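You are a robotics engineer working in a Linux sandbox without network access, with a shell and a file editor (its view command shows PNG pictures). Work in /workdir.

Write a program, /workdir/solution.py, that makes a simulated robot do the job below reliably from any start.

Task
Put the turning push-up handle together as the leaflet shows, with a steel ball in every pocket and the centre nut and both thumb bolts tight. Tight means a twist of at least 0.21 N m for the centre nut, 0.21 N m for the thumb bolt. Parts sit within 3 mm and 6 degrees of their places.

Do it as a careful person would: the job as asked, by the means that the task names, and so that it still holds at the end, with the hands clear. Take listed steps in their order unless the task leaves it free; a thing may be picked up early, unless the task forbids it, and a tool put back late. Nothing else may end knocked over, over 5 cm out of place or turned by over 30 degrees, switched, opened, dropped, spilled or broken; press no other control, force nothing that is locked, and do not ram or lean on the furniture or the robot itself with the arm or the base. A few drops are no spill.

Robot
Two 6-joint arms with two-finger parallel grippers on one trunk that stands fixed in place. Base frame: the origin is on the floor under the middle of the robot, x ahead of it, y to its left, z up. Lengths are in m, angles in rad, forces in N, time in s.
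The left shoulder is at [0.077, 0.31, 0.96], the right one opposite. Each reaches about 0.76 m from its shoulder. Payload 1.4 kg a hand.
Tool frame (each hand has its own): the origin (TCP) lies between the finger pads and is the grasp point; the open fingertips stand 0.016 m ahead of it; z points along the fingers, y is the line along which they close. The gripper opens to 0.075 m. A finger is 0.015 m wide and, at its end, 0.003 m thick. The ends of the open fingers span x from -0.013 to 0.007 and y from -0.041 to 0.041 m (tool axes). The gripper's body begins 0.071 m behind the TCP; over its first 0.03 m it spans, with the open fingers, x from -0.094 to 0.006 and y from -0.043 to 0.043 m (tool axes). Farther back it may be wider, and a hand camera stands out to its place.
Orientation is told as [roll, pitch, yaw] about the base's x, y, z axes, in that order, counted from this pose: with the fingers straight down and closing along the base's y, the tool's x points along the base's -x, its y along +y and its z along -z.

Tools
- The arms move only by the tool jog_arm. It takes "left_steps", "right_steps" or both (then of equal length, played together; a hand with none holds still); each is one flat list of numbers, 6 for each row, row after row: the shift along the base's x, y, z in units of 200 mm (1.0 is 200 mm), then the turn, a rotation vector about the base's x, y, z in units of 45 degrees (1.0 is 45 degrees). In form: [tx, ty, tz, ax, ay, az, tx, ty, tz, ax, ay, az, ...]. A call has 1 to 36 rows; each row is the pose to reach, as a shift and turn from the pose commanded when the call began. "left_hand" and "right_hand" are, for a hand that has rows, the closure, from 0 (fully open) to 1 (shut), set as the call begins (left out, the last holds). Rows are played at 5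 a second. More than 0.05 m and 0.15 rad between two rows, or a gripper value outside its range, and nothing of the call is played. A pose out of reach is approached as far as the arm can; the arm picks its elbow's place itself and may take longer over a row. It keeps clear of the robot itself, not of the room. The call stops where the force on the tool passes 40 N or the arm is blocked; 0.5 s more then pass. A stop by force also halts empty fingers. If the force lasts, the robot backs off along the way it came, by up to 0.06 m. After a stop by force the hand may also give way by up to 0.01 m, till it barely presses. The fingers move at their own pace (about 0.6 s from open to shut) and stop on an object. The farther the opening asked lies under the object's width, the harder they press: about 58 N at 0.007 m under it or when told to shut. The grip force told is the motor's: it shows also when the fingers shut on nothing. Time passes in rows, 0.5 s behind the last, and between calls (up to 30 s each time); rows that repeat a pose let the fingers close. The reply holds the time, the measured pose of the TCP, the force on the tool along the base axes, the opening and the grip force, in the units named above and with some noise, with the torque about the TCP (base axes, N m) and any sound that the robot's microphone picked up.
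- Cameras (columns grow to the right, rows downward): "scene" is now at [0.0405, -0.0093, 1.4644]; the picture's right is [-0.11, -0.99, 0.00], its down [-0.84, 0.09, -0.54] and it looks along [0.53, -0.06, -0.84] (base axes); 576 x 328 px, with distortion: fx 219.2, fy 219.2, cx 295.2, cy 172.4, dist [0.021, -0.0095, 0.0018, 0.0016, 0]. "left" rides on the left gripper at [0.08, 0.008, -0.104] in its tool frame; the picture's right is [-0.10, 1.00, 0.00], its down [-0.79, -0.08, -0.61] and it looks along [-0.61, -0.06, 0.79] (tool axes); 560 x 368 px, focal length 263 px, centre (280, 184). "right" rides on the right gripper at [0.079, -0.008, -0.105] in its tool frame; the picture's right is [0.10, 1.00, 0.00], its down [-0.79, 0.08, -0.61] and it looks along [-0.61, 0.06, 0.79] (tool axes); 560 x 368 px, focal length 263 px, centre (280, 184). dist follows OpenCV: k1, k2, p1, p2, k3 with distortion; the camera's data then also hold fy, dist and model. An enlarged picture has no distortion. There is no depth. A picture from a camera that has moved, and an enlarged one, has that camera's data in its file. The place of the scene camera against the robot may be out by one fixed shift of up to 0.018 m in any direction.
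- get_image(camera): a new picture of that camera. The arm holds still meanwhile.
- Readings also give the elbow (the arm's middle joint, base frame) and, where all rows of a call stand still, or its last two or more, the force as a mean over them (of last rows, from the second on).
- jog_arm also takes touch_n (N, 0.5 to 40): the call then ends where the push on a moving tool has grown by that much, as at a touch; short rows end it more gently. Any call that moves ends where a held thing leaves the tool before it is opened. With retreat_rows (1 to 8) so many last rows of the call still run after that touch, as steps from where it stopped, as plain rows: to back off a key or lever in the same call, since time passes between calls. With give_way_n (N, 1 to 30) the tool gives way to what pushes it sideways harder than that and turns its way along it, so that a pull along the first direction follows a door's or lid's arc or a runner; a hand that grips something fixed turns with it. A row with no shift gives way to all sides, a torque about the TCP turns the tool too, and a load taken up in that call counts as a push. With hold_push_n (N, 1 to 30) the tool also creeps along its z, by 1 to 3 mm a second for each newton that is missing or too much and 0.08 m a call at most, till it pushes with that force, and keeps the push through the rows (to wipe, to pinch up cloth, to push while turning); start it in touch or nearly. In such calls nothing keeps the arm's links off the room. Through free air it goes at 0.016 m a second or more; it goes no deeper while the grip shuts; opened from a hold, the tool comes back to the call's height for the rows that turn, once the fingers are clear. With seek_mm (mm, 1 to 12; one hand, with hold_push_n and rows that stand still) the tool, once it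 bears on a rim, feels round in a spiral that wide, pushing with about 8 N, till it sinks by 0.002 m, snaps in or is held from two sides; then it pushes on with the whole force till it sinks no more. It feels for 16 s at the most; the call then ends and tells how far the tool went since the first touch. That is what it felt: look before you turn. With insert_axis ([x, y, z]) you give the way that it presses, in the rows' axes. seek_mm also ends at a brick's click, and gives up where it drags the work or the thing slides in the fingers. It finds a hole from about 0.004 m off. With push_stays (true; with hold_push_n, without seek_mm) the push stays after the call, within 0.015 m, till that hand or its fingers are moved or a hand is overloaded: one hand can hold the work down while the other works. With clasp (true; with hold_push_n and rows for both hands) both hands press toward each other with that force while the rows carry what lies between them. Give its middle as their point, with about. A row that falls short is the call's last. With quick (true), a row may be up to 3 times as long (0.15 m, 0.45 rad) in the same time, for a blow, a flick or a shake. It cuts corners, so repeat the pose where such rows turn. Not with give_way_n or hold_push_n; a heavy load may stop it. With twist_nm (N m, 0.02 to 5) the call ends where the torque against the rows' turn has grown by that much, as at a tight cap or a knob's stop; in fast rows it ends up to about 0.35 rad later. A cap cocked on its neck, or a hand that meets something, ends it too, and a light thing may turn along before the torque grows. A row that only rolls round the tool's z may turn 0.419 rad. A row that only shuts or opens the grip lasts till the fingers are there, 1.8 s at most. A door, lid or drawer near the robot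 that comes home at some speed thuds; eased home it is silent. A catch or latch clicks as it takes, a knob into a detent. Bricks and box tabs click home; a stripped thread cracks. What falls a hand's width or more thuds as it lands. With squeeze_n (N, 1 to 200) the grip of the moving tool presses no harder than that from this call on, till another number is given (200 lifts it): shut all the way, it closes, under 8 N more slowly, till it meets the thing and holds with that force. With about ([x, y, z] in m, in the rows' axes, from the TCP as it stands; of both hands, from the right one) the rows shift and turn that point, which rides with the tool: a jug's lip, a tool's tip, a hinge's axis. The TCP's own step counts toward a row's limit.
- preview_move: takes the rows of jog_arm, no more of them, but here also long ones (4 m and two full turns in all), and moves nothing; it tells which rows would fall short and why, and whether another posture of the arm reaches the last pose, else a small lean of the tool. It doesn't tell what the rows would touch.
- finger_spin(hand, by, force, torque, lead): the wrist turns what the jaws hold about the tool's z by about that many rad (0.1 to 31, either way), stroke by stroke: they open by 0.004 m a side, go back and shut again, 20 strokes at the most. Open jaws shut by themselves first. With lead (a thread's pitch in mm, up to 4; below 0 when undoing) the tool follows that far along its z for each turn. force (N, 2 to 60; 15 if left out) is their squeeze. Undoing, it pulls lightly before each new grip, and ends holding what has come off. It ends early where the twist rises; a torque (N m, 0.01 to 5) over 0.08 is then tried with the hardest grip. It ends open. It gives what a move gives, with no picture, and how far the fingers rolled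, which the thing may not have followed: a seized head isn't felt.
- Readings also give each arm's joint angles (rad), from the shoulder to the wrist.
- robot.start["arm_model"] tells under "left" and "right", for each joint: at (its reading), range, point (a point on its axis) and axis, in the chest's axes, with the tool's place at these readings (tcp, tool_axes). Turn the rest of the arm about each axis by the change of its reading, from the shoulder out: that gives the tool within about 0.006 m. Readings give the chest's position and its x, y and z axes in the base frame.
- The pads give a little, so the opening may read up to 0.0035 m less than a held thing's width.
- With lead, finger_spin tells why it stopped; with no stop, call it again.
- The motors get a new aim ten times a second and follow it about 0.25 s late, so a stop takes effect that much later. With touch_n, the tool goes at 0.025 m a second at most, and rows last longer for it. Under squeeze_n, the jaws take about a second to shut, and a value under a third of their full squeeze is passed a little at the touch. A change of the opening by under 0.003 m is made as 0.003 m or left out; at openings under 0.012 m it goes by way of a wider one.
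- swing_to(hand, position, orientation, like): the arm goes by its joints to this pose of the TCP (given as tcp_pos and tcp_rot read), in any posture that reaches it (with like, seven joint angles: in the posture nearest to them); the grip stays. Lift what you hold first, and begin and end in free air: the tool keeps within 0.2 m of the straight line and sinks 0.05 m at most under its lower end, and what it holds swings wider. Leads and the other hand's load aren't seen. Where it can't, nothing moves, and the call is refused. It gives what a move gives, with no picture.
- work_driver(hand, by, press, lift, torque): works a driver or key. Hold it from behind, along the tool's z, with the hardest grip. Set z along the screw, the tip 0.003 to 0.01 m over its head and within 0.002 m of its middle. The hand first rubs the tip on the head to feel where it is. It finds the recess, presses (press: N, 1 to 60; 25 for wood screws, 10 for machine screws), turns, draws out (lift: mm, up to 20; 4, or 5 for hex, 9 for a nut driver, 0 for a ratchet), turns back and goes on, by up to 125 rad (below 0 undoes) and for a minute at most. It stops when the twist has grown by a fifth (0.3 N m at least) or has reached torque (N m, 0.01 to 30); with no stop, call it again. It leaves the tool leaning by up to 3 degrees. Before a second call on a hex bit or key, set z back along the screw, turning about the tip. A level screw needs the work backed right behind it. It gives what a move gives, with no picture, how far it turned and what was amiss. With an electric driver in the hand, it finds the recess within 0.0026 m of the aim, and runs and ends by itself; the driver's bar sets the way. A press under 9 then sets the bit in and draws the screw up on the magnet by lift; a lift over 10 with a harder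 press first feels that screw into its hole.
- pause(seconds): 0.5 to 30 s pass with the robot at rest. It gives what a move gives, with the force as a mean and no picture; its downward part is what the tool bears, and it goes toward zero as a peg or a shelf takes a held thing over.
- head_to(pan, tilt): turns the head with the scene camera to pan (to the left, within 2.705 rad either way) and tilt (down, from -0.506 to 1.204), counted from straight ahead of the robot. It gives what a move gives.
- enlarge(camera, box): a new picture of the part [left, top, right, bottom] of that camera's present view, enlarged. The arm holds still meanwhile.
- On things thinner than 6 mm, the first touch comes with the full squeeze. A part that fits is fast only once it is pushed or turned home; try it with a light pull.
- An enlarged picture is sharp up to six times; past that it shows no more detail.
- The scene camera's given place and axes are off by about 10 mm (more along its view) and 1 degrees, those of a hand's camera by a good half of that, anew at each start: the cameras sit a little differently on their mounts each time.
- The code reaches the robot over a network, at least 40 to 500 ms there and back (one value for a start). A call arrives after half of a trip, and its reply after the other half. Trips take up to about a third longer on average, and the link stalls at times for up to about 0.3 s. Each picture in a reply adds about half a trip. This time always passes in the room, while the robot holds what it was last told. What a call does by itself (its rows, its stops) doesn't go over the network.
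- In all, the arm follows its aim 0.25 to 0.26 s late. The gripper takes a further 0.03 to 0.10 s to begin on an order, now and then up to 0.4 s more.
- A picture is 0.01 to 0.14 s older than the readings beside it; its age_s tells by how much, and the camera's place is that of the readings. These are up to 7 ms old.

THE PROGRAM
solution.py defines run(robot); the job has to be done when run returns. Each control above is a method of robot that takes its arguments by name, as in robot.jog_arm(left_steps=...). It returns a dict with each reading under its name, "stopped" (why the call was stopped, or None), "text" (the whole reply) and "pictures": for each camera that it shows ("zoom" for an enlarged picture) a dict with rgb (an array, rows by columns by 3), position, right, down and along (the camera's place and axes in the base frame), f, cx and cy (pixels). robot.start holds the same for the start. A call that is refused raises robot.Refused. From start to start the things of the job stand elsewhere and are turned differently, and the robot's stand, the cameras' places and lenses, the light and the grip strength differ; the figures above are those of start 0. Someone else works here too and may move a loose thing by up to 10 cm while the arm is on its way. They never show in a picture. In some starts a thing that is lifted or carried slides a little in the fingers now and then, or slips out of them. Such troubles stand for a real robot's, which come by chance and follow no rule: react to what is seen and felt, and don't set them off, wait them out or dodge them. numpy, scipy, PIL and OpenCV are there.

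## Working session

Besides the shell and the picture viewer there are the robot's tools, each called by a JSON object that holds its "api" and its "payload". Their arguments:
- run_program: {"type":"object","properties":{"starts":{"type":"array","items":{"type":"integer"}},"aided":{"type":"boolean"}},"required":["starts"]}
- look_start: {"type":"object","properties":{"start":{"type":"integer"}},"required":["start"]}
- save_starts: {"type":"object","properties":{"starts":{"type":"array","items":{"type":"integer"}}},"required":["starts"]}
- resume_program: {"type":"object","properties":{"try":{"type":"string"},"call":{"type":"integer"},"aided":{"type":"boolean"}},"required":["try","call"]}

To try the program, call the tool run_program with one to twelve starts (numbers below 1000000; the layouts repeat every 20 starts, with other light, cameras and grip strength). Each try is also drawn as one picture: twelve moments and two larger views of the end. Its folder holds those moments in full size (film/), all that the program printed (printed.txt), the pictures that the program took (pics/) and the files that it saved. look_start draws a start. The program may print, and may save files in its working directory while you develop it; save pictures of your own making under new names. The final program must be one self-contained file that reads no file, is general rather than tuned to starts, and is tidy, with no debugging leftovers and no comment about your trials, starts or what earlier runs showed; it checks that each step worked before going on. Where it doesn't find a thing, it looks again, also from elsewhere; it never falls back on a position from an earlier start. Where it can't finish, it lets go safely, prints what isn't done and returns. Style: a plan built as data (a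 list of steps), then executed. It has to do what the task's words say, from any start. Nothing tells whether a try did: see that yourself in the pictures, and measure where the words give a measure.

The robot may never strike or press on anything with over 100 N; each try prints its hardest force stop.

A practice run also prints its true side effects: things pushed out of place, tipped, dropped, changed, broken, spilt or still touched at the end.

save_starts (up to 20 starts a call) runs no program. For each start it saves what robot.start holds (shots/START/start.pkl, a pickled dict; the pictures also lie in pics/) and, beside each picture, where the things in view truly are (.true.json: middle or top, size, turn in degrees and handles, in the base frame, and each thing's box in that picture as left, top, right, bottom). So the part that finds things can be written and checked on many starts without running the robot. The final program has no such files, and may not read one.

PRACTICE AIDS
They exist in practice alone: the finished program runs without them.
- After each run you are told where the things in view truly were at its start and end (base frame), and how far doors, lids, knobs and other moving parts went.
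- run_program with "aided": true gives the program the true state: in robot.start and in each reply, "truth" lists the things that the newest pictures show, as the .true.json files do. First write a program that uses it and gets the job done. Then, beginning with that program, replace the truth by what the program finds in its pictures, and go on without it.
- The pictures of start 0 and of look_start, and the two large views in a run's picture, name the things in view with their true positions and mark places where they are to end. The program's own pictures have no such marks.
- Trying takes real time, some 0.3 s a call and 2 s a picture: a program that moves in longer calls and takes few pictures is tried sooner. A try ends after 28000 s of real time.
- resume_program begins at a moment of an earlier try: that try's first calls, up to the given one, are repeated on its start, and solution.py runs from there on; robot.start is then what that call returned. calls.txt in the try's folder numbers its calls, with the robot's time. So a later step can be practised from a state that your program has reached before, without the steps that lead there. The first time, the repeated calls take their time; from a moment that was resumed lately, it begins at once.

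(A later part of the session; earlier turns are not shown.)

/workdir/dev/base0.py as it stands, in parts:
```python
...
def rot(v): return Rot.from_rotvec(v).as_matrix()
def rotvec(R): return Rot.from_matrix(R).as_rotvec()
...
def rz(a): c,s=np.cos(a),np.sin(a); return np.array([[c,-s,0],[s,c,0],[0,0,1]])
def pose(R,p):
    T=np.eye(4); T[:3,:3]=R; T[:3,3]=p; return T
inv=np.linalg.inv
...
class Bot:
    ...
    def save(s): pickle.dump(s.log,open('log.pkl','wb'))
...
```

View /workdir/pics/m.png

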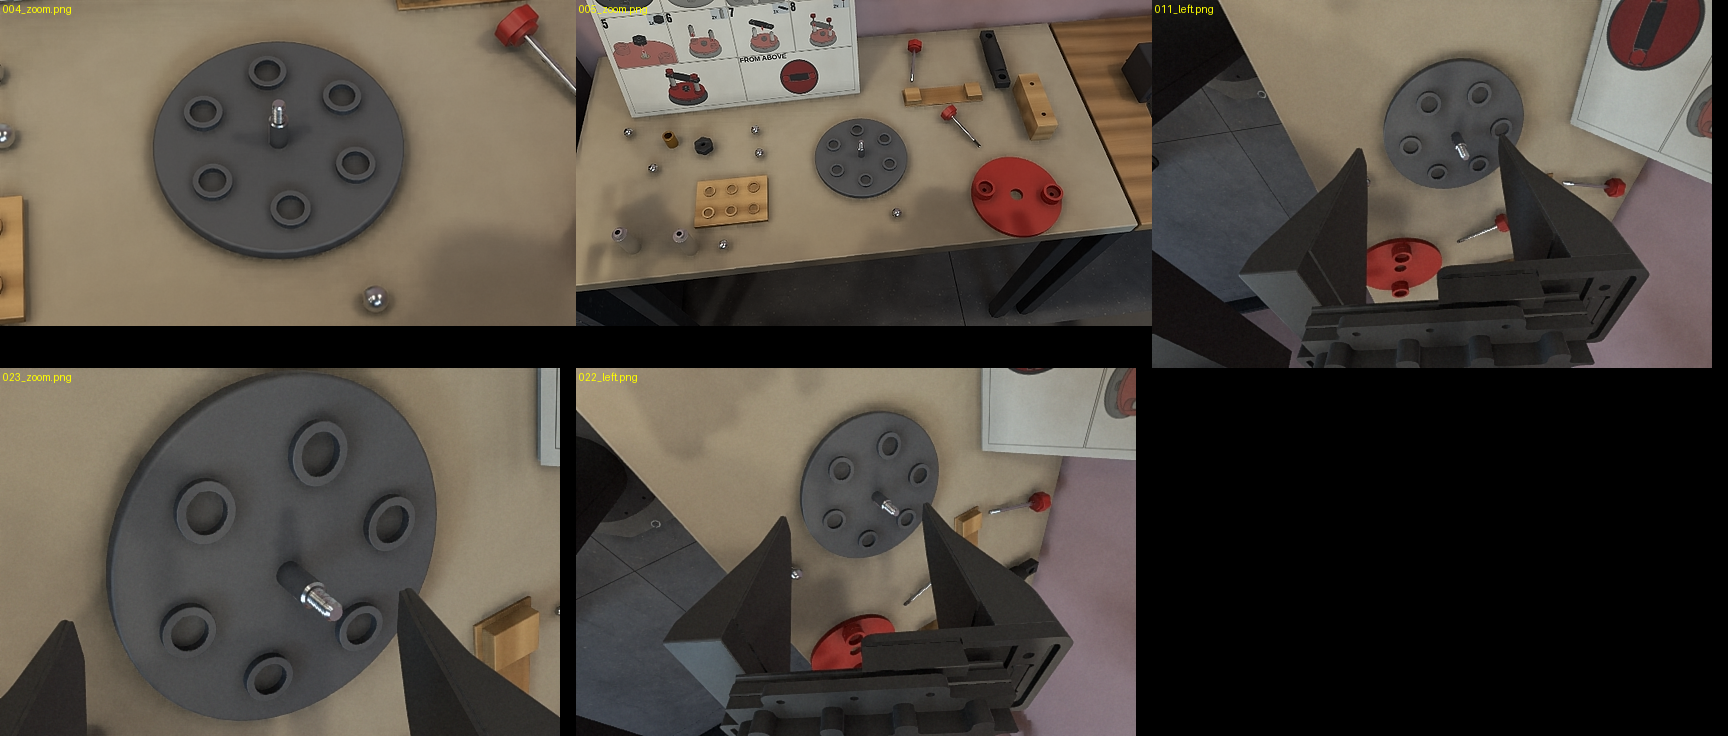

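```bash
cd /workdir && cat > dev/vis0.py <<'EOF'
from base0 import *
import cv2, glob, json
from PIL import Image
def apply(T,P): return P@T[:3,:3].T+T[:3,3]
def campose(p): 
    U,_,V=np.linalg.svd(np.c_[p['right'],p['down'],p['along']]); return pose(U@V,p['position'])
def step(x): return pose(rot(x[3:6]),x[:3])
class View:
    def __init__(s,p):
        s.rgb=p['rgb']; s.f=p['f']; s.c=np.array([p['cx'],p['cy']]); s.told=campose(p); s.h,s.w=s.rgb.shape[:2]
        s.img=cv2.GaussianBlur(np.log(s.rgb.astype(np.float32)+20),(0,0),0.8)
    def px(s,P): return s.f*P[...,:2]/P[...,2:]+s.c-0.5
class Shape:
    def __init__(s): s.tubes=[]; s.circles=[]; s.cones=[]; s.lines=[]; s.hulls=[]; s.balls=[]
    def tube(s,x,y,ri,ro,z0,z1,edges='TBSt'):
        s.tubes.append((x,y,ri,ro,z0,z1))
        if 'T' in edges: s.circles.append((x,y,z1,ro))
        if 'B' in edges: s.circles.append((x,y,z0,ro))
        if 't' in edges and ri: s.circles.append((x,y,z1,ri))
        if 'b' in edges and ri: s.circles.append((x,y,z0,ri))
        if 'S' in edges: s.cones.append((x,y,ro,z0,z1))
        return s
    def blocks(s,eye,P,eps=2e-4):
        D=P-eye; L=np.linalg.norm(D,axis=1); D=D/L[:,None]; hit=np.zeros(len(P),bool)
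        dz=np.where(abs(D[:,2])<1e-9,1e-9,D[:,2]); a=D[:,0]**2+D[:,1]**2+1e-12
        for x,y,ri,ro,z0,z1 in s.tubes:
            ox,oy=eye[0]-x,eye[1]-y; t0=(z0+eps-eye[2])/dz; t1=(z1-eps-eye[2])/dz
            b=(ox*D[:,0]+oy*D[:,1])/a; disc=b*b-(ox*ox+oy*oy-(ro-eps)**2)/a; q=np.sqrt(np.maximum(disc,0))
            lo=np.maximum(np.maximum(np.minimum(t0,t1),-b-q),0); hi=np.minimum(np.minimum(np.maximum(t0,t1),-b+q),L)
            m=(disc>0)&(hi>lo)
            if ri: m&=np.maximum(np.hypot(ox+lo*D[:,0],oy+lo*D[:,1]),np.hypot(ox+hi*D[:,0],oy+hi*D[:,1]))>ri+eps
            hit|=m
        for H in s.hulls:
            num=-(H[:,:3]@eye+H[:,3]+eps); den=D@H[:,:3].T; den=np.where(abs(den)<1e-9,1e-9,den); t=num/den
            hit|=np.maximum(np.where(den<0,t,-9).max(1),0)<np.minimum(np.where(den>0,t,9).min(1),L)
        return hit
    def samples(s,eye,gap,counts=None):
        P=[];Tn=[];used=[]
        def num(n):
            n=int(np.clip(n,4,90)) if counts is None else counts[len(used)]; used.append(n); return n
        for x,y,z,r in s.circles:
            n=num(max(2*np.pi*r/gap,12)); a=np.arange(n)*2*np.pi/n; c,si=np.cos(a),np.sin(a)
            P.append(np.c_[x+r*c,y+r*si,0*a+z]); Tn.append(np.c_[-si,c,0*a])
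        for x,y,r,z0,z1 in s.cones:
            n=num((z1-z0)/gap); z=z0+(z1-z0)*(np.arange(n)+.5)/n
            d=max(np.hypot(eye[0]-x,eye[1]-y),r*1.001); a=np.arctan2(eye[1]-y,eye[0]-x)
            for sg in (1,-1):
                b=a+sg*np.arccos(r/d); P.append(np.c_[0*z+x+r*np.cos(b),0*z+y+r*np.sin(b),z]); Tn.append(np.tile([0,0,1.],(n,1)))
        for A,B in s.lines:
            A=np.array(A,float);B=np.array(B,float); l=np.linalg.norm(B-A); n=num(l/gap); t=(np.arange(n)+.5)/n
            P.append(A+np.outer(t,B-A)); Tn.append(np.tile((B-A)/l,(n,1)))
        for x,y,z,r in s.balls:
            c=np.array([x,y,z]); v=eye-c; d=np.linalg.norm(v); v/=d; e1=np.cross(v,[.3,.5,.1]); e1/=np.linalg.norm(e1); e2=np.cross(v,e1)
            n=num(max(2*np.pi*r/gap,16)); a=np.arange(n)*2*np.pi/n; rr=r*np.sqrt(1-(r/d)**2)
            P.append(c+v*r*r/d+rr*(np.outer(np.cos(a),e1)+np.outer(np.sin(a),e2))); Tn.append(np.outer(-np.sin(a),e1)+np.outer(np.cos(a),e2))
        return np.vstack(P),np.vstack(Tn),used
def profiles(v,uv,nrm,K):
    o=np.arange(-K-1,K+2,dtype=np.float32); tan=np.c_[-nrm[:,1],nrm[:,0]]; acc=0
    for t in (-1.5,0,1.5):
        X=(uv+t*tan)[:,None,:]+o[None,:,None]*nrm[:,None,:]
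        acc=acc+cv2.remap(v.img,X[...,0].astype(np.float32),X[...,1].astype(np.float32),cv2.INTER_LINEAR,borderMode=cv2.BORDER_REPLICATE)
    return np.linalg.norm(acc[:,2:]-acc[:,:-2],axis=2)/6
def match(v,uv,nrm,sig):
    K=int(min(3*sig+2,40)); g=profiles(v,uv,nrm,K); o=np.arange(-K,K+1)
    pk=np.zeros_like(g); pk[:,1:-1]=np.where((g[:,1:-1]>=g[:,2:])&(g[:,1:-1]>g[:,:-2]),g[:,1:-1],0)
    sc=pk/(pk+0.06)*np.exp(-0.5*(o/(1.5*sig))**2); i=np.clip(sc.argmax(1),1,2*K-1); r=np.arange(len(i))
    a,b,c=g[r,i-1],g[r,i],g[r,i+1]; d=o[i]+np.clip(0.5*(a-c)/np.minimum(a-2*b+c,-1e-6),-.5,.5)
    w=np.where(pk[r,i]>0,b*b/(b*b+0.025**2),0)
    return d,w
def visible(v,sh,T,gap_px=5,occ=(),counts=None):
    eye=inv(T)[:3,3]; P,Tn,used=sh.samples(eye,gap_px*np.linalg.norm(eye)/v.f)
    Q=apply(T,P); uv=v.px(Q); t=v.px(Q+1e-4*Tn@T[:3,:3].T)-uv; t/=np.linalg.norm(t,axis=1)[:,None]+1e-12
    m=~sh.blocks(eye,P)&(uv>3).all(1)&(uv[:,0]<v.w-4)&(uv[:,1]<v.h-4)&(Q[:,2]>0.02)
    for so,To in occ:
        Ti=inv(To); m&=~so.blocks(Ti[:3,3],apply(Ti,Q))
    return P,uv,np.c_[t[:,1],-t[:,0]],m,used
def shift_search(v,uv,nrm,R):
    gx=cv2.Sobel(v.img,cv2.CV_32F,1,0,scale=1/8); gy=cv2.Sobel(v.img,cv2.CV_32F,0,1,scale=1/8)
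    k=(np.round(np.arctan2(nrm[:,1],nrm[:,0])/(np.pi/8)).astype(int))%8; S=np.zeros((2*R+1,2*R+1),np.float32); I=np.round(uv).astype(int)
    for j in range(8):
        a=j*np.pi/8; c,s=np.cos(a),np.sin(a); g=np.linalg.norm(gx*c+gy*s,axis=2); n=np.linalg.norm(-gx*s+gy*c,axis=2)
        g=np.maximum(g-n,0); g=cv2.GaussianBlur(g/(g+0.04),(0,0),2); g=np.pad(g,R)
        for x,y in I[k==j]: S+=g[y:y+2*R+1,x:x+2*R+1]
    y,x=np.unravel_index(S.argmax(),S.shape); return np.array([x-R,y-R]),S.max()/len(uv)
def fit6(v,sh,T,sigs=(6,4,3,2,1.5,1,1),R=0,occ=()):
    if R:
        P,uv,n,m,_=visible(v,sh,T,occ=occ); d,sc=shift_search(v,uv[m],n[m],R)
        c=apply(T,P[m]).mean(0); c2=np.r_[(v.px(c)+d+0.5-v.c)/v.f,1]; w=np.cross(c/np.linalg.norm(c),c2/np.linalg.norm(c2)); T=pose(rot(w),[0,0,0])@T
    for sg in sigs:
        P,uv,n,m,_=visible(v,sh,T,occ=occ); P,uv,n=P[m],uv[m],n[m]; d,w=match(v,uv,n,sg)
        J=np.stack([((v.px(apply(T@step(e*1e-5),P))-uv)*n).sum(1)/1e-5 for e in np.eye(6)],1); x=np.zeros(6)
        for it in range(4):
            r=d-J@x; ww=w/(1+(r/sg)**2)**2; H=J.T@(J*ww[:,None])+np.diag([1e3]*3+[10]*3); x=np.linalg.solve(H,J.T@(ww*d))
        T=T@step(x)
    return T,(w*(abs(r)<1.5)).sum()/len(w),np.sqrt((ww*r*r).sum()/ww.sum())
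def draw(v,items,k=2,occ=()):
    im=cv2.resize(v.rgb,None,fx=k,fy=k,interpolation=cv2.INTER_CUBIC)
    for sh,T in items:
        P,uv,n,m,_=visible(v,sh,T,4,occ)
        for u in uv[m]: cv2.circle(im,tuple(np.round((u+.5)*k-.5).astype(int).tolist()),1,(0,255,0),-1)
    return im
def load(run):
    L=pickle.load(open(f'/workdir/runs/{run}/log.pkl','rb'))
    for e in L:
        for c,p in e['reply']['pictures'].items(): p['file']=f"/workdir/runs/{run}/pics/{e['n']:03d}_{c}.png"
    return L
def view(e):
    p=dict(list(e['reply']['pictures'].values())[0]); p['rgb']=np.array(Image.open(p['file']).convert('RGB')); return View(p)
def grid(ims,cols,out='/workdir/pics/m.png'):
    h=max(i.shape[0] for i in ims); w=max(i.shape[1] for i in ims); W=np.zeros((h*((len(ims)+cols-1)//cols),w*cols,3),np.uint8)
    for k,i in enumerate(ims): W[(k//cols)*h:(k//cols)*h+i.shape[0],(k%cols)*w:(k%cols)*w+i.shape[1]]=i
    Image.fromarray(W).save(out)
def base_shape(d):
    s=Shape().tube(0,0,0,d['R'],0,d['h'],'')
    s.circles+=[(0,0,d['h']-d['ch'],d['R']),(0,0,d['z0'],d['R'])]; s.tubes=[(0,0,0,d['R'],0,d['h']-d['ch'])]
    for k in range(6):
        a=k*np.pi/3+d['a0']; s.tube(d['pr']*np.cos(a),d['pr']*np.sin(a),d['ri'],d['ro'],d['h'],d['ph'],'TBtb')
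    s.tube(0,0,0,d['sr'],d['h'],d['sh'],'TS'); s.tube(0,0,0,d['tr'],d['sh'],d['th'],'S')
    return s
BASE=dict(R=0.08,h=0.010,ch=0.001,z0=0.0,pr=0.052,ri=0.0085,ro=0.012,ph=0.014,sr=0.006,sh=0.038,tr=0.005,th=0.054,a0=0)
EOF
cat > dev/t1.py <<'EOF'
from vis0 import *
L=load('004_start10'); Z=[e for e in L if e['name']=='enlarge']
To=pose(rz(np.radians(-90)),[0.48,-0.025,0.74]); ims=[]
for a0 in (0,np.pi/6):
  sh=base_shape({**BASE,'a0':a0})
  for e in (Z[0],Z[3],Z[40]):
    v=view(e); T,q,r=fit6(v,sh,inv(v.told)@To,R=90); print(e['n'],q,r); ims.append(draw(v,[(sh,T)],1))
grid(ims,3)
EOF
cd dev && python3 t1.py
```

```text
4 0.9147881 0.4594604910215046Traceback (most recent call last):
  File "/workdir/dev/t1.py", line 7, in <module>
    v=view(e); T,q,r=fit6(v,sh,inv(v.told)@To,R=90); print(e['n'],q,r); ims.append(draw(v,[(sh,T)],1))
  File "/workdir/dev/vis0.py", line 108, in view
    p=dict(list(e['reply']['pictures'].values())[0]); p['rgb']=np.array(Image.open(p['file']).convert('RGB')); return View(p)
                                                                        ~~~~~~~~~~^^^^^^^^^^^
    fp = builtins.open(filename, "rb")
FileNotFoundError: [Errno 2] No such file or directory: '/workdir/runs/004_start10/pics/011_zoom.png'
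```

View /workdir/pics/m.png

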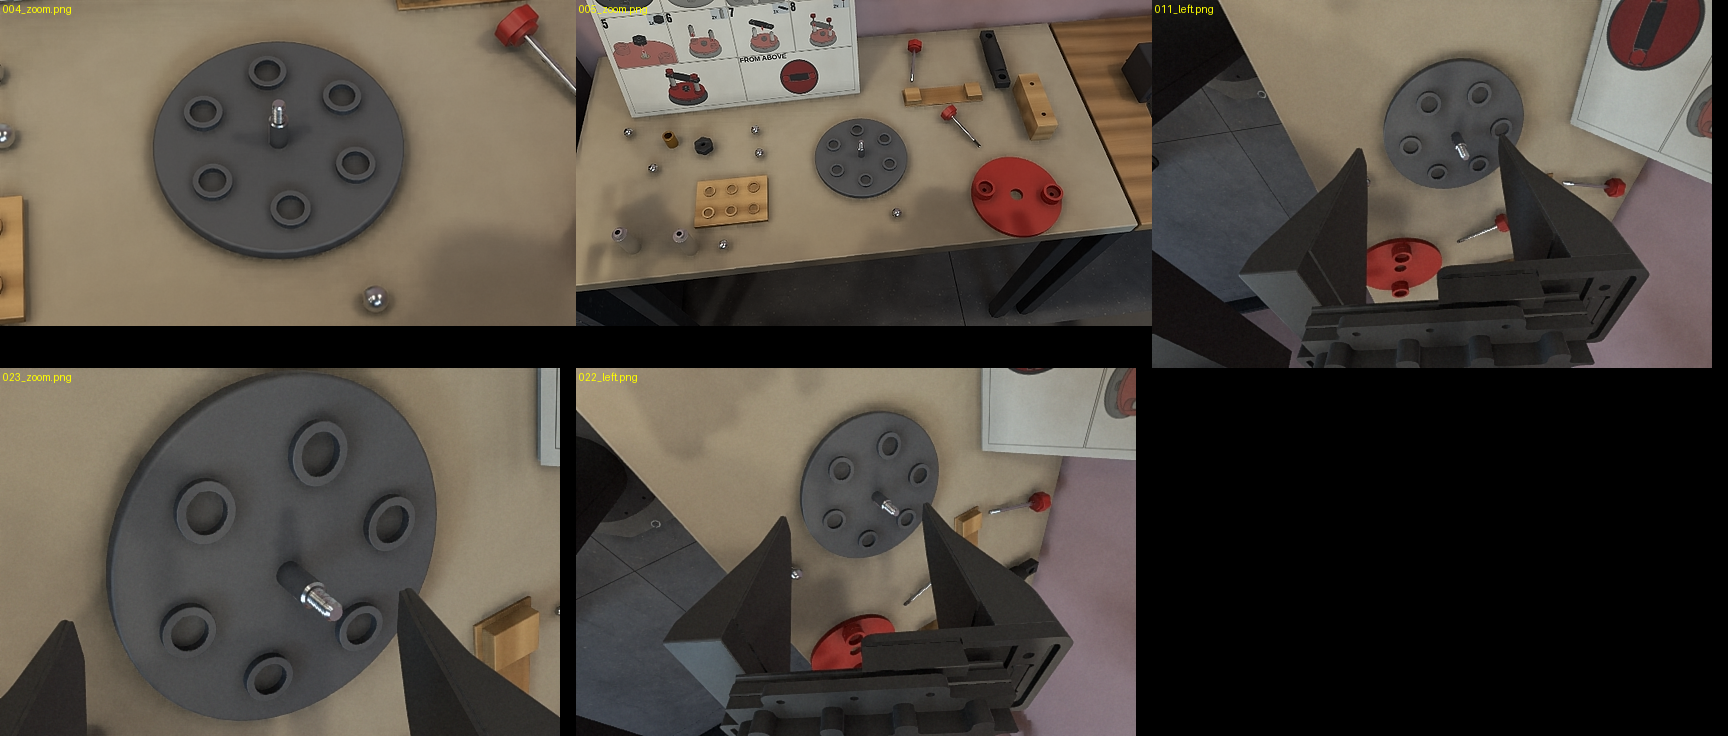

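```bash
cd /workdir; ls runs/004_start10/pics/*.png | xargs -n1 basename | tr '\n' ' '; head -20 runs/004_start10/calls.txt; python3 - <<'EOF'
import pickle
L=pickle.load(open('runs/004_start10/log.pkl','rb'))
for e in L[:14]: print(e['n'],e['name'],list(e['reply']['pictures']),e['reply']['text'][:80].replace('\n',' '))
EOF
```

```text
000_left.png 000_right.png 000_scene.png 003_scene.png 004_zoom.png 005_zoom.png 007_left.png 008_zoom.png 011_left.png 012_zoom.png 014_left.png 015_zoom.png 018_left.png 019_zoom.png 021_left.png 022_zoom.png 024_left.png 025_zoom.png 028_left.png 029_zoom.png 032_left.png 033_zoom.png 035_left.png 036_zoom.png 039_left.png 040_zoom.png 042_left.png 043_zoom.png 046_left.png 047_zoom.png 050_left.png 051_zoom.png 053_left.png 054_zoom.png 056_left.png 057_zoom.png 060_left.png 061_zoom.png 064_left.png 065_zoom.png 068_left.png 069_zoom.png 071_left.png 072_zoom.png 075_left.png 076_zoom.png 078_left.png 079_zoom.png 082_left.png 083_zoom.png 086_left.png 087_zoom.png 089_left.png 090_zoom.png 093_left.png 094_zoom.png 096_left.png 097_zoom.png 100_left.png 101_zoom.png 103_left.png 104_zoom.png 107_left.png 108_zoom.png 110_left.png 111_zoom.png 115_right.png 116_zoom.png 119_right.png 120_zoom.png 122_right.png 123_zoom.png 126_right.png 127_zoom.png 129_right.png 130_zoom.png 133_right.png 134_zoom.png 136_right.png 137_zoom.png 139_right.png 140_zoom.png 143_right.png 144_zoom.png 146_right.png 147_zoom.png 149_right.png 150_zoom.png 153_right.png 154_zoom.png 156_right.png 157_zoom.png 159_right.png 160_zoom.png 163_right.png 164_zoom.png 166_right.png 167_zoom.png 169_right.png 170_zoom.png 173_right.png 174_zoom.png 176_right.png 177_zoom.png 179_right.png 180_zoom.png 183_right.png 184_zoom.png 186_right.png 187_zoom.png 189_right.png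 190_zoom.png 193_right.png 194_zoom.png 196_right.png 197_zoom.png 199_right.png 200_zoom.png 203_right.png 204_zoom.png 206_right.png 207_zoom.png 209_right.png 210_zoom.png 212_right.png 213_zoom.png 1 2.2 s jog_arm
2 4.6 s jog_arm
3 4.8 s get_image
4 5.1 s enlarge
5 5.4 s enlarge
6 9.2 s jog_arm
7 9.4 s get_image
8 9.7 s enlarge
9 12.8 s jog_arm
10 13.0 s get_image
11 13.3 s enlarge
12 15.5 s jog_arm
13 15.7 s get_image
14 16.0 s enlarge
15 19.6 s jog_arm
16 19.8 s get_image
17 20.1 s enlarge
18 21.7 s jog_arm
19 21.9 s get_image
20 22.2 s enlarge
1 jog_arm [] clock: 2.2 left_tcp_pos: [0.2514, 0.4034, 0.9998] left_tcp_rot: [0.017, 0.002, 0
2 jog_arm [] clock: 4.6 left_tcp_pos: [0.2506, 0.4028, 0.9997] left_tcp_rot: [0.017, 0.002, 0
3 get_image ['scene'] taken
4 enlarge ['zoom'] 5.97 times; it has an f, cx and cy of its own
5 enlarge ['zoom'] 2.19 times; it has an f, cx and cy of its own
6 jog_arm [] clock: 9.2 left_tcp_pos: [0.4234, 0.0371, 0.8545] left_tcp_rot: [-0.335, -0.171,
7 get_image ['left'] taken
8 enlarge ['zoom'] 1.99 times; it has an f, cx and cy of its own
9 jog_arm [] clock: 12.8 left_tcp_pos: [0.4277, 0.0464, 0.8993] left_tcp_rot: [0.168, -0.129,
10 get_image ['left'] taken
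11 enlarge ['zoom'] 2.47 times; it has an f, cx and cy of its own
12 jog_arm [] clock: 15.5 left_tcp_pos: [0.496, 0.0111, 0.8506] left_tcp_rot: [0.212, -0.131, 
13 get_image ['left'] taken
14 enlarge ['zoom'] 1.90 times; it has an f, cx and cy of its own
```

```bash
cd /workdir/dev && python3 - <<'EOF'
s=open('vis0.py').read()
s=s.replace('''    for e in L:
        for c,p in e['reply']['pictures'].items(): p['file']=f"/workdir/runs/{run}/pics/{e['n']:03d}_{c}.png"
''','''    fs=sorted(glob.glob(f'/workdir/runs/{run}/pics/*.png'),key=lambda f:int(f.split('/')[-1].split('_')[0]))[3:]
    ps=[p for e in L for p in e['reply']['pictures'].values()]
    assert len(fs)==len(ps),(len(fs),len(ps))
    for p,f in zip(ps,fs): p['file']=f
''')
open('vis0.py','w').write(s)
EOF
python3 t1.py
```

```text
4 0.9147881 0.4594604910215046
11 0.65306747 0.6170919822288279
123 0.8067515 0.5582680034189977
4 0.2967796 0.7089978323769538
11 0.3163883 0.6894427695232753
123 0.22469707 0.7055725275387801
```

View /workdir/pics/m.png

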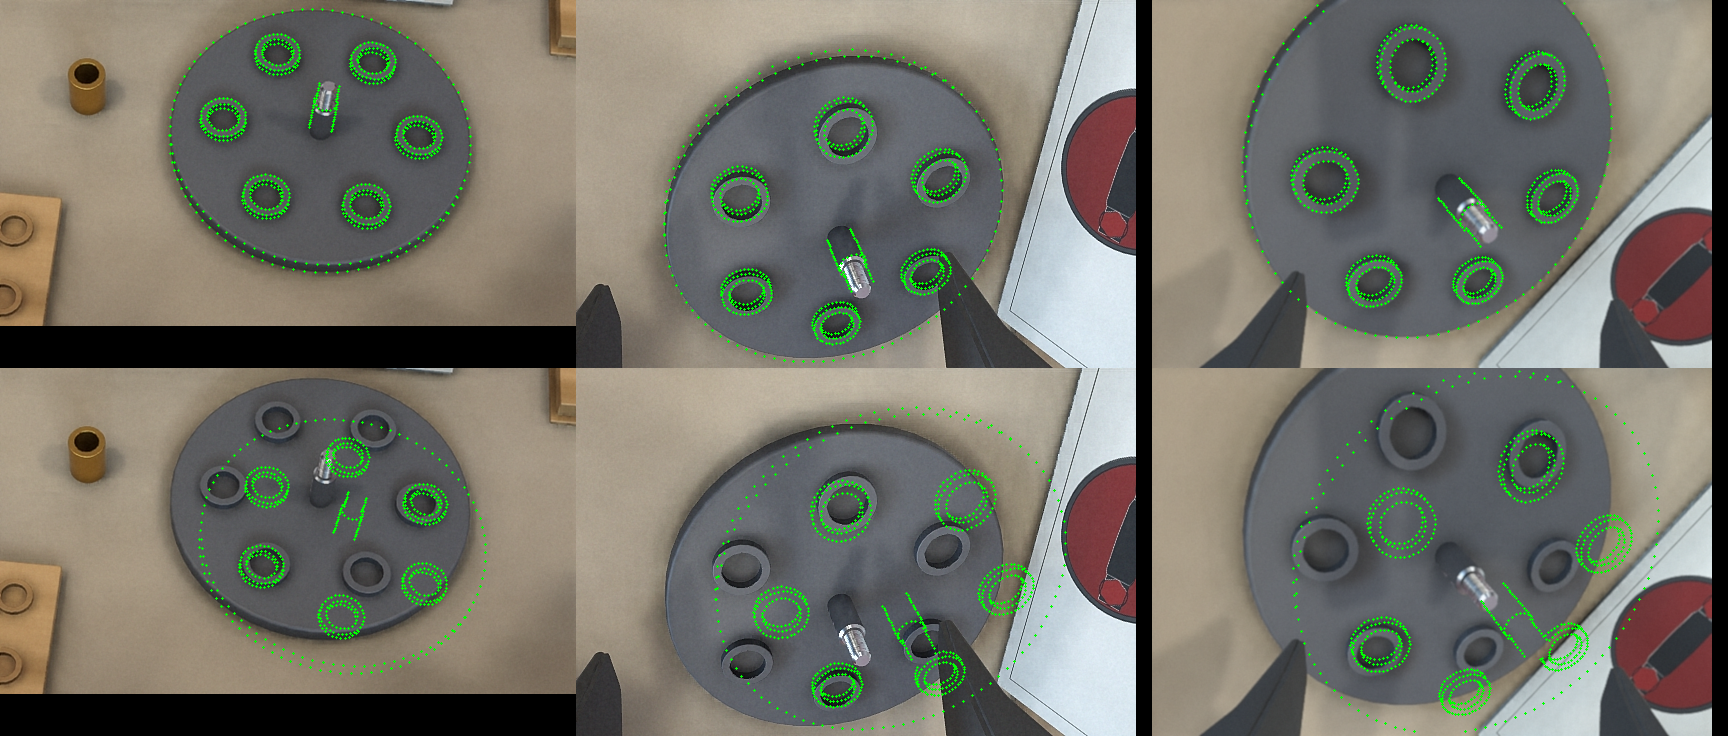

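```bash
cd /workdir/dev && cat >> vis0.py <<'EOF'
def best6(v,sh,T,R=90,n=6,occ=(),seed=0,s=0.05):
    rng=np.random.default_rng(seed); out=[fit6(v,sh,T,R=R,occ=occ)]
    for i in range(n):
        T0=max(out,key=lambda o:o[1])[0]
        out.append(fit6(v,sh,T0@step(np.r_[rng.normal(0,.001,3),rng.normal(0,s*.5,3)]),sigs=(10,8,6,4,3,2,1.5,1,1),occ=occ))
    return max(out,key=lambda o:o[1])
def dims(vs,Ts,make,d,keys,sigs=(3,2,2,1.5,1,1),occ=None,prior=None):
    d=dict(d); Ts=list(Ts); nk=len(keys)
    for sg in sigs:
        sh=make(d); shs=[make({**d,k:d[k]+1e-5}) for k in keys]; blocks=[]
        for i,(v,T) in enumerate(zip(vs,Ts)):
            P,uv,n,m,used=visible(v,sh,T,occ=occ[i] if occ else ()); eye=inv(T)[:3,3]; dd,w=match(v,uv[m],n[m],sg)
            J=[((v.px(apply(T@step(e*1e-5),P))-uv)*n).sum(1)/1e-5 for e in np.eye(6)]
            K=[((v.px(apply(T,s2.samples(eye,1,used)[0]))-uv)*n).sum(1)/1e-5 for s2 in shs]
            blocks.append((np.array(J).T[m],np.array(K).T[m],dd,w))
        N=6*len(vs)+nk; x=np.zeros(N)
        for it in range(4):
            H=np.diag(([1e3]*3+[10]*3)*len(vs)+[1e5]*nk).astype(float) if prior is None else np.diag(list(prior)*len(vs)+[1e5]*nk).astype(float); g=np.zeros(N)
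            for i,(J,K,dd,w) in enumerate(blocks):
                ix=np.r_[6*i:6*i+6,N-nk:N]; A=np.c_[J,K]; r=dd-A@x[ix]; ww=w/(1+(r/sg)**2)**2
                H[np.ix_(ix,ix)]+=A.T@(A*ww[:,None]); g[ix]+=A.T@(ww*dd)
            x=np.linalg.solve(H,g)
        Ts=[T@step(x[6*i:6*i+6]) for i,T in enumerate(Ts)]
        for k,dx in zip(keys,x[N-nk:]): d[k]+=dx
    print({k:round(float(d[k])*1000,2) for k in keys})
    return d,Ts
EOF
cat > t2.py <<'EOF'
from vis0 import *
L=load('004_start10'); Z=[e for e in L if e['name']=='enlarge'][2:]
To=pose(rz(np.radians(-90)),[0.48,-0.025,0.74]); d=dict(BASE); d['tr']=0.004; d['sr']=0.0055
vs=[view(e) for e in Z[::3]]; Ts=[inv(v.told)@To for v in vs]
for it in range(2):
    o=[best6(v,base_shape(d),T,R=90 if it==0 else 0,n=4) for v,T in zip(vs,Ts)]; Ts=[x[0] for x in o]; print(np.array([x[1] for x in o]))
    d,Ts=dims(vs,Ts,base_shape,d,['h','ch','pr','ri','ro','ph','sr','sh','tr'])
grid([draw(vs[i],[(base_shape(d),Ts[i])],1.5) for i in (1,2,12,15)],2)
pickle.dump(d,open('base.pkl','wb'))
EOF
time python3 t2.py
```

```text
[0.8727 0.9436 0.9089 0.9278 0.9382 0.936  0.827  0.8528 0.9419 0.8726 0.8975 0.8754 0.8414 0.881  0.8958 0.8379 0.8171 0.7789 0.8631 0.8487]
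{'h': 9.65, 'ch': 1.0, 'pr': 52.2, 'ri': 8.54, 'ro': 12.37, 'ph': 14.28, 'sr': 5.84, 'sh': 36.64, 'tr': 4.09}
[0.9024 0.9491 0.9227 0.9422 0.9357 0.9449 0.923  0.915  0.9331 0.9051 0.9101 0.888  0.8978 0.9253 0.8903 0.9127 0.8926 0.878  0.9078 0.8746]
{'h': 9.65, 'ch': 1.0, 'pr': 52.2, 'ri': 8.54, 'ro': 12.37, 'ph': 14.28, 'sr': 5.81, 'sh': 35.84, 'tr': 4.09}
real	0m13.419s
user	0m13.136s
sys	0m0.472s
```

View /workdir/pics/m.png

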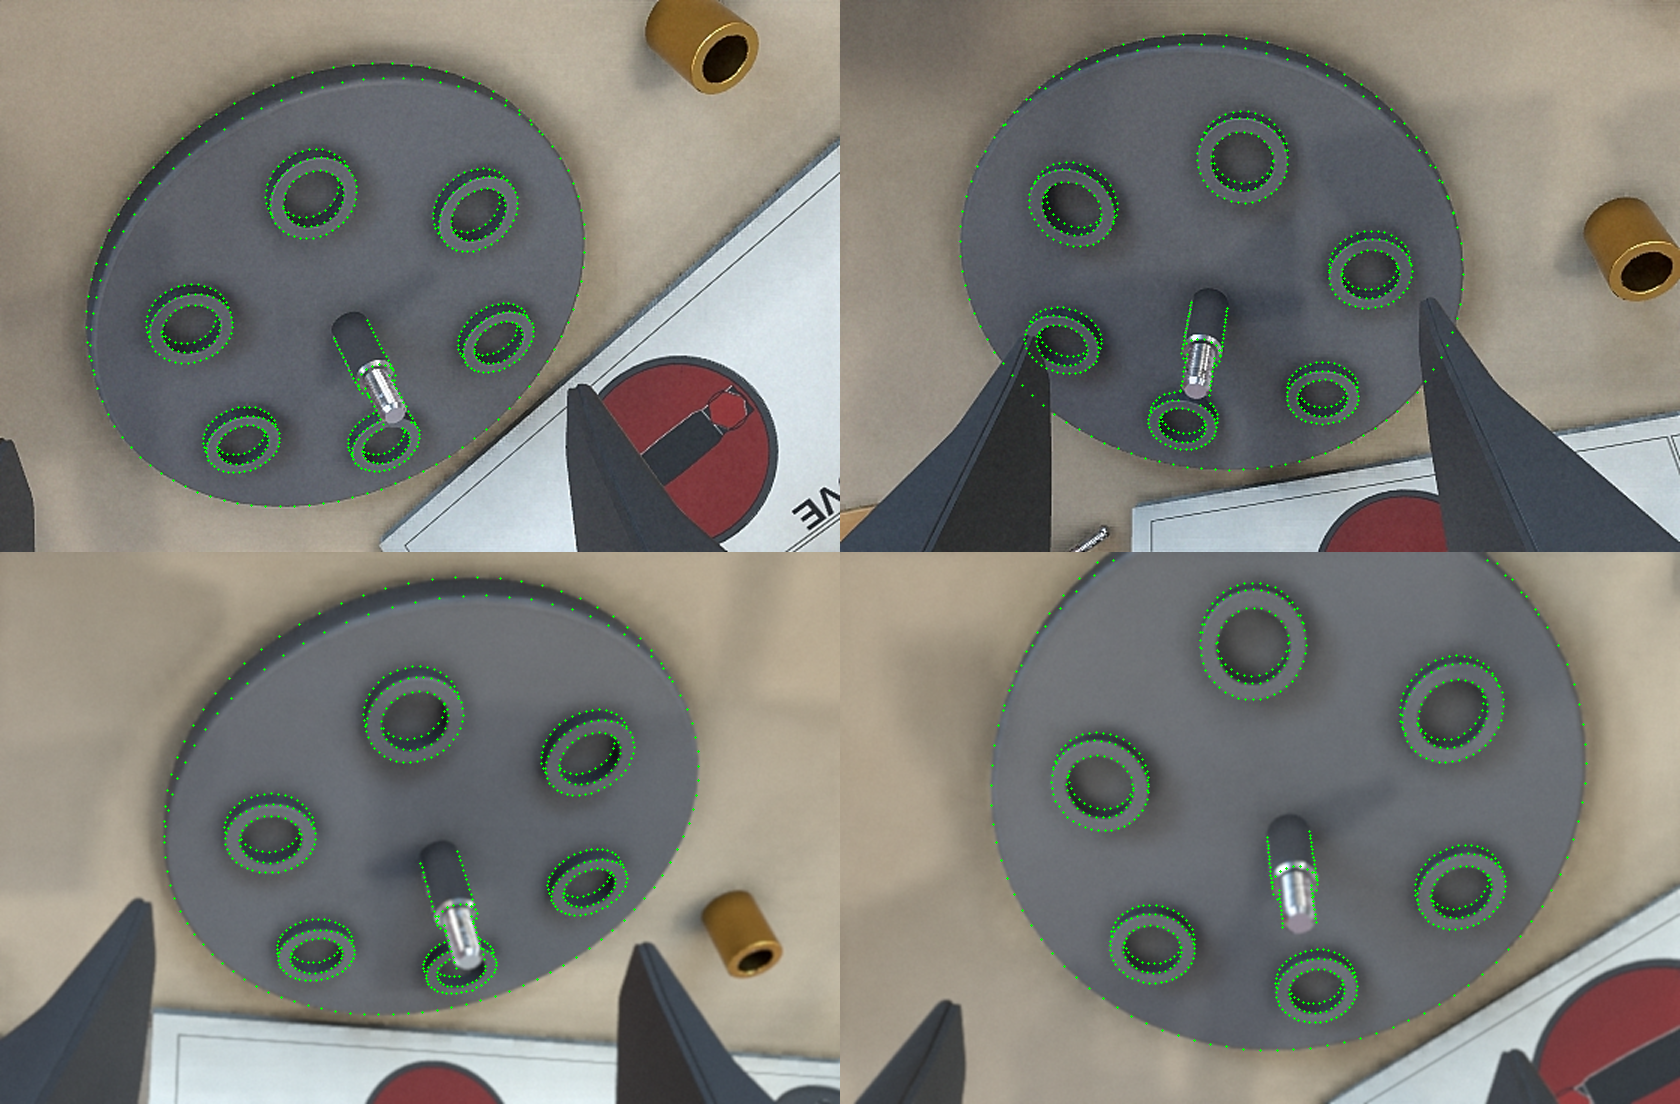

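```bash
cd /workdir/dev && cat > t3.py <<'EOF'
from vis0 import *
d=dict(R=0.0797,h=0.010,ch=0.0014,z0=0.0,pr=0.052,ri=0.0085,ro=0.0123,ph=0.0145,sr=0.0058,sh=0.0358,tr=0.004,th=0.054,a0=0); sh=base_shape(d)
out={}
for run in ('004_start0','004_start1','004_start10'):
    L=load(run); rows=[]
    for i,e in enumerate(L):
        if e['name']!='enlarge' or e['args']['camera']=='scene': continue
        t=[t for t in e['reply']['truth'] if t['name']=='handle base']
        if not t: continue
        t=t[0]; To=pose(rz(np.radians(t['yaw'])),np.r_[t['centre'][:2],0.74]); v=view(e)
        T,q,r=best6(v,sh,inv(v.told)@To,n=4)
        if q>0.7: rows.append(dict(h=e['args']['camera'],told=v.told,true=To@inv(T),q=q,last=e['last'],cmd=e['cmd'],n=e['n'],To=To,told2=campose(L[i-1]['reply']['pictures'][e['args']['camera']]),prev=L[i-3]['last']))
    out[run]=rows; print(run,len(rows))
pickle.dump(out,open('poses.pkl','wb'))
EOF
time python3 t3.py
cat > t4.py <<'EOF'
from vis0 import *
out=pickle.load(open('poses.pkl','rb'))
for run,rows in out.items():
  for h in SIDE:
    R=[r for r in rows if r['h']==h]
    X=np.array([(lambda X:np.r_[X[:3,3]*1000,np.degrees(rotvec(X[:3,:3]))])(inv(tcp(h,r['last']))@r['told']) for r in R]); print(run,h,'mount',X.mean(0),X.std(0))
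    X=np.array([(lambda X:np.r_[X[:3,3]*1000,np.degrees(rotvec(X[:3,:3]))])(inv(r['told2'])@r['told']) for r in R]); print('  pic-pic',X.std(0))
    for r in R[:7]:
        print('  ',np.round(np.degrees(ik(h,tcp(h,r['last'])))),np.round((r['true'][:3,3]-r['told'][:3,3])*1000,1),np.round(np.degrees(rotvec(r['true'][:3,:3]@r['told'][:3,:3].T)),1), np.round(np.degrees(ik(h,r['cmd'][h])-ik(h,tcp(h,r['last']))),2))
EOF
python3 t4.py
```

```text
004_start0 60
004_start1 60
004_start10 60
004_start0 left mount [  80.0372    7.3264 -104.8722  -28.5134  -31.3445   91.6816] [0.8016 0.855  0.8491 0.1728 0.0864 0.0904]
  pic-pic [0.1622 0.1471 0.3176 0.034  0.0553 0.0309]
   [-31.  46. -19. -43. -15.  21.] [8.2 5.5 2. ] [ 3.6  0.  -1.7] [-0.29 -0.01  0.42 -0.29 -0.17 -0.03]
   [-41.  44. -29. -28.   1. -46.] [ 7.5 -3.3  5.6] [ 3.3  0.3 -2.1] [-0.26 -0.46 -0.13  0.22  0.17 -0.14]
   [-52.  45. -35. -19.  15.   9.] [ 9.5 -0.1  4.5] [ 4.2 -0.1 -2.1] [ 0.   -0.03  0.2   0.28  0.22 -0.18]
   [-40.  35.  -2. -59.   1.  37.] [ 5.8  6.9 -0.7] [ 4.5 -0.  -1.6] [ 0.15 -0.14 -0.33  0.05 -0.22 -0.12]
   [-47.  34.  -4. -51.  11. -54.] [ 5.3 -3.5  5.1] [ 4.   0.2 -1.9] [-0.19 -0.51  0.05 -0.03  0.21 -0.34]
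   [-40.  53. -48. -15.   1. -55.] [ 7.  -5.   5.3] [ 3.3  0.5 -2.2] [-0.04  1.22 -3.5   1.61 -0.22 -0.08]
   [-36.  46. -37. -21.  -8.  68.] [ 4.9  4.7 -4.6] [ 4.   0.3 -2.1] [ 0.2  -0.42  0.01 -0.05 -0.55 -0.04]
004_start0 right mount [  79.0828   -7.8974 -104.035   -30.6054  -27.6999   80.9874] [0.4215 0.286  0.2466 0.0837 0.0623 0.0529]
  pic-pic [0.0435 0.1072 0.1562 0.0133 0.0138 0.0102]
   [ 49.  41.  -9. -40. -31. -21.] [ 5.4  3.3 -1.1] [ 0.1 -2.2  1.3] [ 0.06 -0.11  0.3  -0.26 -0.33 -0.14]
   [ 19.  19.  28. -72.  19. -80.] [ -6.   -5.5 -12.8] [-1.  -3.   0.9] [ 0.03 -0.6   0.37 -0.3   0.05 -0.32]
   [  15.   44.   -8.  -38.   27. -101.] [-17.3  -1.2 -12.4] [-1.2 -3.1  1.4] [-0.34  0.53 -0.47  0.28  0.42  0.25]
   [ 22.   7.  33. -68.  16. -37.] [ 6.4 -5.3 -7.4] [-0.8 -2.8  0.7] [ 0.18 -0.45  0.76 -0.79 -0.5   0.09]
   [ 43.  36.  -8. -35. -22. -62.] [ 0.5 -6.1 -3.9] [ 0.1 -2.5  1.4] [-0.16  0.42 -0.31  0.36 -0.14 -0.15]
   [ 29.  31.   3. -51.  -3.  19.] [ 8.3  8.8 -0.7] [-0.8 -2.5  1.2] [-0.05 -0.47  0.29 -0.39  0.23  0.17]
   [ 17.  11.  35. -74.  20. -38.] [ 5.4 -5.6 -8.7] [-1.  -2.8  0.9] [ 0.04 -0.48  0.43 -0.55  0.1  -0.31]
004_start1 left mount [  78.7666    7.1597 -104.8021  -28.3974  -31.3783   91.7692] [1.0748 0.6324 0.3225 0.0779 0.0809 0.049 ]
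  pic-pic [0.072  0.1707 0.0937 0.0272 0.0091 0.0128]
   [-24.  33.   2. -49. -16.  14.] [-3.5  3.7 -3.7] [-0.4 -1.   0.7] [-0.07  1.16 -1.19  0.04 -0.37 -0.14]
   [-50.  39. -22. -16.  23. -15.] [-2.8  1.  -5.1] [-0.9 -0.9  0.8] [ 0.07  0.1   0.16  0.02 -0.01 -0.66]
   [-36.  28.  -3. -37.   1. -51.] [-2.2  1.1 -2.6] [-0.5 -0.9  0.5] [ 0.5  -0.14 -0.24  0.17 -0.8  -0.67]
   [-32.  43. -14. -40.  -9. -96.] [ 0.1  1.4 -1.4] [-0.3 -0.7  0.1] [ 0.14  0.24 -0.08 -0.15  0.11 -0.1 ]
   [-47.  26.  -5. -32.  14.   5.] [-2.4  3.5 -4.8] [-0.7 -0.7  0.3] [-0.24 -0.4   0.39  0.37  0.24  0.29]
   [-38.  49. -26. -30.   3.   3.] [-2.4  3.3 -4.4] [-0.5 -0.7  0.2] [ 0.05 -0.31  0.86 -0.57 -0.32 -0.28]
   [-33.  23.  16. -66.  -2.  31.] [-4.4  3.6 -3.9] [-0.5 -0.9 -0.1] [ 0.11 -0.75  0.7  -0.44 -0.34  0.04]
004_start1 right mount [  78.9742   -7.7771 -104.0212  -30.5484  -27.7164   81.1322] [0.2865 0.3159 0.2324 0.0824 0.0676 0.0497]
  pic-pic [0.0385 0.1004 0.0667 0.0073 0.007  0.013 ]
   [ 32.  18.  13. -53.   7. -50.] [-18.1   5.1   4.2] [ 1.3 -0.8 -2.4] [ 0.11  0.65 -0.92  0.37 -0.03 -0.37]
   [ 44.  66. -58.  -9. -13.  34.] [-14.6  -9.3   2.4] [ 1.3 -2.2 -2.9] [ 0.05  1.11 -1.31  0.89 -0.26  0.27]
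   [ 25.  25.   8. -55.  13.  28.] [-16.7  -8.3   1.2] [ 0.6 -1.2 -2.5] [-0.34 -0.36  0.29  0.02  0.61  0.  ]
   [ 26.  37.   1. -56.  21. -91.] [-10.5   4.4  11.6] [ 1.2 -0.5 -2.3] [ 0.15  0.4  -0.45  0.15  0.1  -0.36]
   [ 41.  22.  25. -81.  -4.  82.] [ -8.3 -15.5   5.7] [ 2.1 -1.4 -2.4] [-0.05 -0.5   0.36 -0.37 -0.08  0.39]
   [ 23.  32.  -6. -42.  16.  68.] [-10.6 -13.2   4.1] [ 0.5 -1.6 -2.7] [-0.1   0.3  -0.18  0.12  0.12 -0.36]
   [  34.   32.    3.  -51.   -0. -111.] [-5.1  9.4 11.7] [ 1.9 -0.7 -2.7] [ 0.15  0.17  0.25 -0.29 -0.32 -0.45]
004_start10 left mount [  79.9995    7.3774 -105.2066  -28.4332  -31.3868   91.7415] [0.6699 1.0369 0.3274 0.064  0.0525 0.0367]
  pic-pic [0.0451 0.077  0.0749 0.0148 0.007  0.0102]
   [-29.  39.  -7. -47. -15.  19.] [-4.3  3.3 -2.8] [3.1 1.1 2. ] [ 0.12  0.97 -0.86 -0.04 -0.4  -0.08]
   [-39.  36. -14. -34.   1. -48.] [2.2 8.8 1.8] [3.1 0.1 2.1] [-0.13 -0.41 -0.59  0.42  0.14 -0.36]
   [-36.  50. -27. -35.  -8. -92.] [ 7.   6.1 -0.2] [3.5 0.5 1.9] [ 0.03  0.18  0.33 -0.43 -0.27  0.02]
   [-51.  35. -19. -26.  15.   8.] [-1.8  6.7 -2.5] [ 2.8 -1.   1.9] [-0.01 -0.42  0.16  0.19  0.18  0.33]
   [-41.  58. -43. -23.   3.   6.] [-2.6  5.9 -1.9] [ 3.1 -0.3  1.9] [ 0.09  0.93 -1.24  0.78 -0.44 -0.31]
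   [-38.  29.   8. -63.   0.  34.] [-4.6  2.7 -7.6] [2.6 0.4 2.1] [ 0.13 -0.43  0.2  -0.25 -0.29  0.4 ]
   [-35.  60. -47. -19.  -5.  22.] [-4.4  2.2 -2.9] [3.4 0.1 1.7] [-0.1  -0.27  0.49 -0.19 -0.15 -0.14]
004_start10 right mount [  79.0276   -8.0078 -104.037   -30.5612  -27.7413   81.0961] [0.6379 0.3419 0.2544 0.0654 0.0764 0.0721]
  pic-pic [0.0546 0.1273 0.0664 0.0153 0.0094 0.0161]
   [ 40.  31. -10. -27.  -7. -49.] [ 2.9 -0.6 -4.4] [-1.2  1.3 -1. ] [-0.15  0.29 -0.42  0.14 -0.09  0.12]
   [ 31.  47. -29. -21.   6.  53.] [-1.1 -2.6 -4.9] [-0.8  1.4 -0.9] [-0.15  0.62 -0.09 -0.02  0.21  0.25]
   [ 33.  31.  -6. -40.   2.  84.] [ 1.2 -5.6 -8.5] [-0.5  1.7 -0.9] [ 0.32 -0.22 -0.15  0.02 -0.42  0.09]
   [ 19.  58. -41. -17.  27. -74.] [ 6.9  1.6 -4.5] [-0.6  2.2 -0.7] [-0.13 -0.07  0.7  -0.38  0.3  -0.24]
   [ 28.  33.   3. -55.  11.  45.] [-1.1 -3.6 -5.8] [-0.6  1.7 -1. ] [ 0.05 -0.24 -0.24 -0.08 -0.28  0.17]
   [ 22.  30.   7. -56.  14. -58.] [ 3.7  2.3 -3.4] [-0.8  2.1 -0.7] [-0.35 -0.29 -0.11  0.05  0.5  -0.02]
   [ 27.  28.   5. -51.   8. -14.] [ 1.1 -0.4 -3. ] [-0.7  1.7 -1. ] [ 0.08 -0.58  0.23  0.06 -0.05  0.19]
real	0m49.746s
user	0m46.639s
sys	0m3.267s
```

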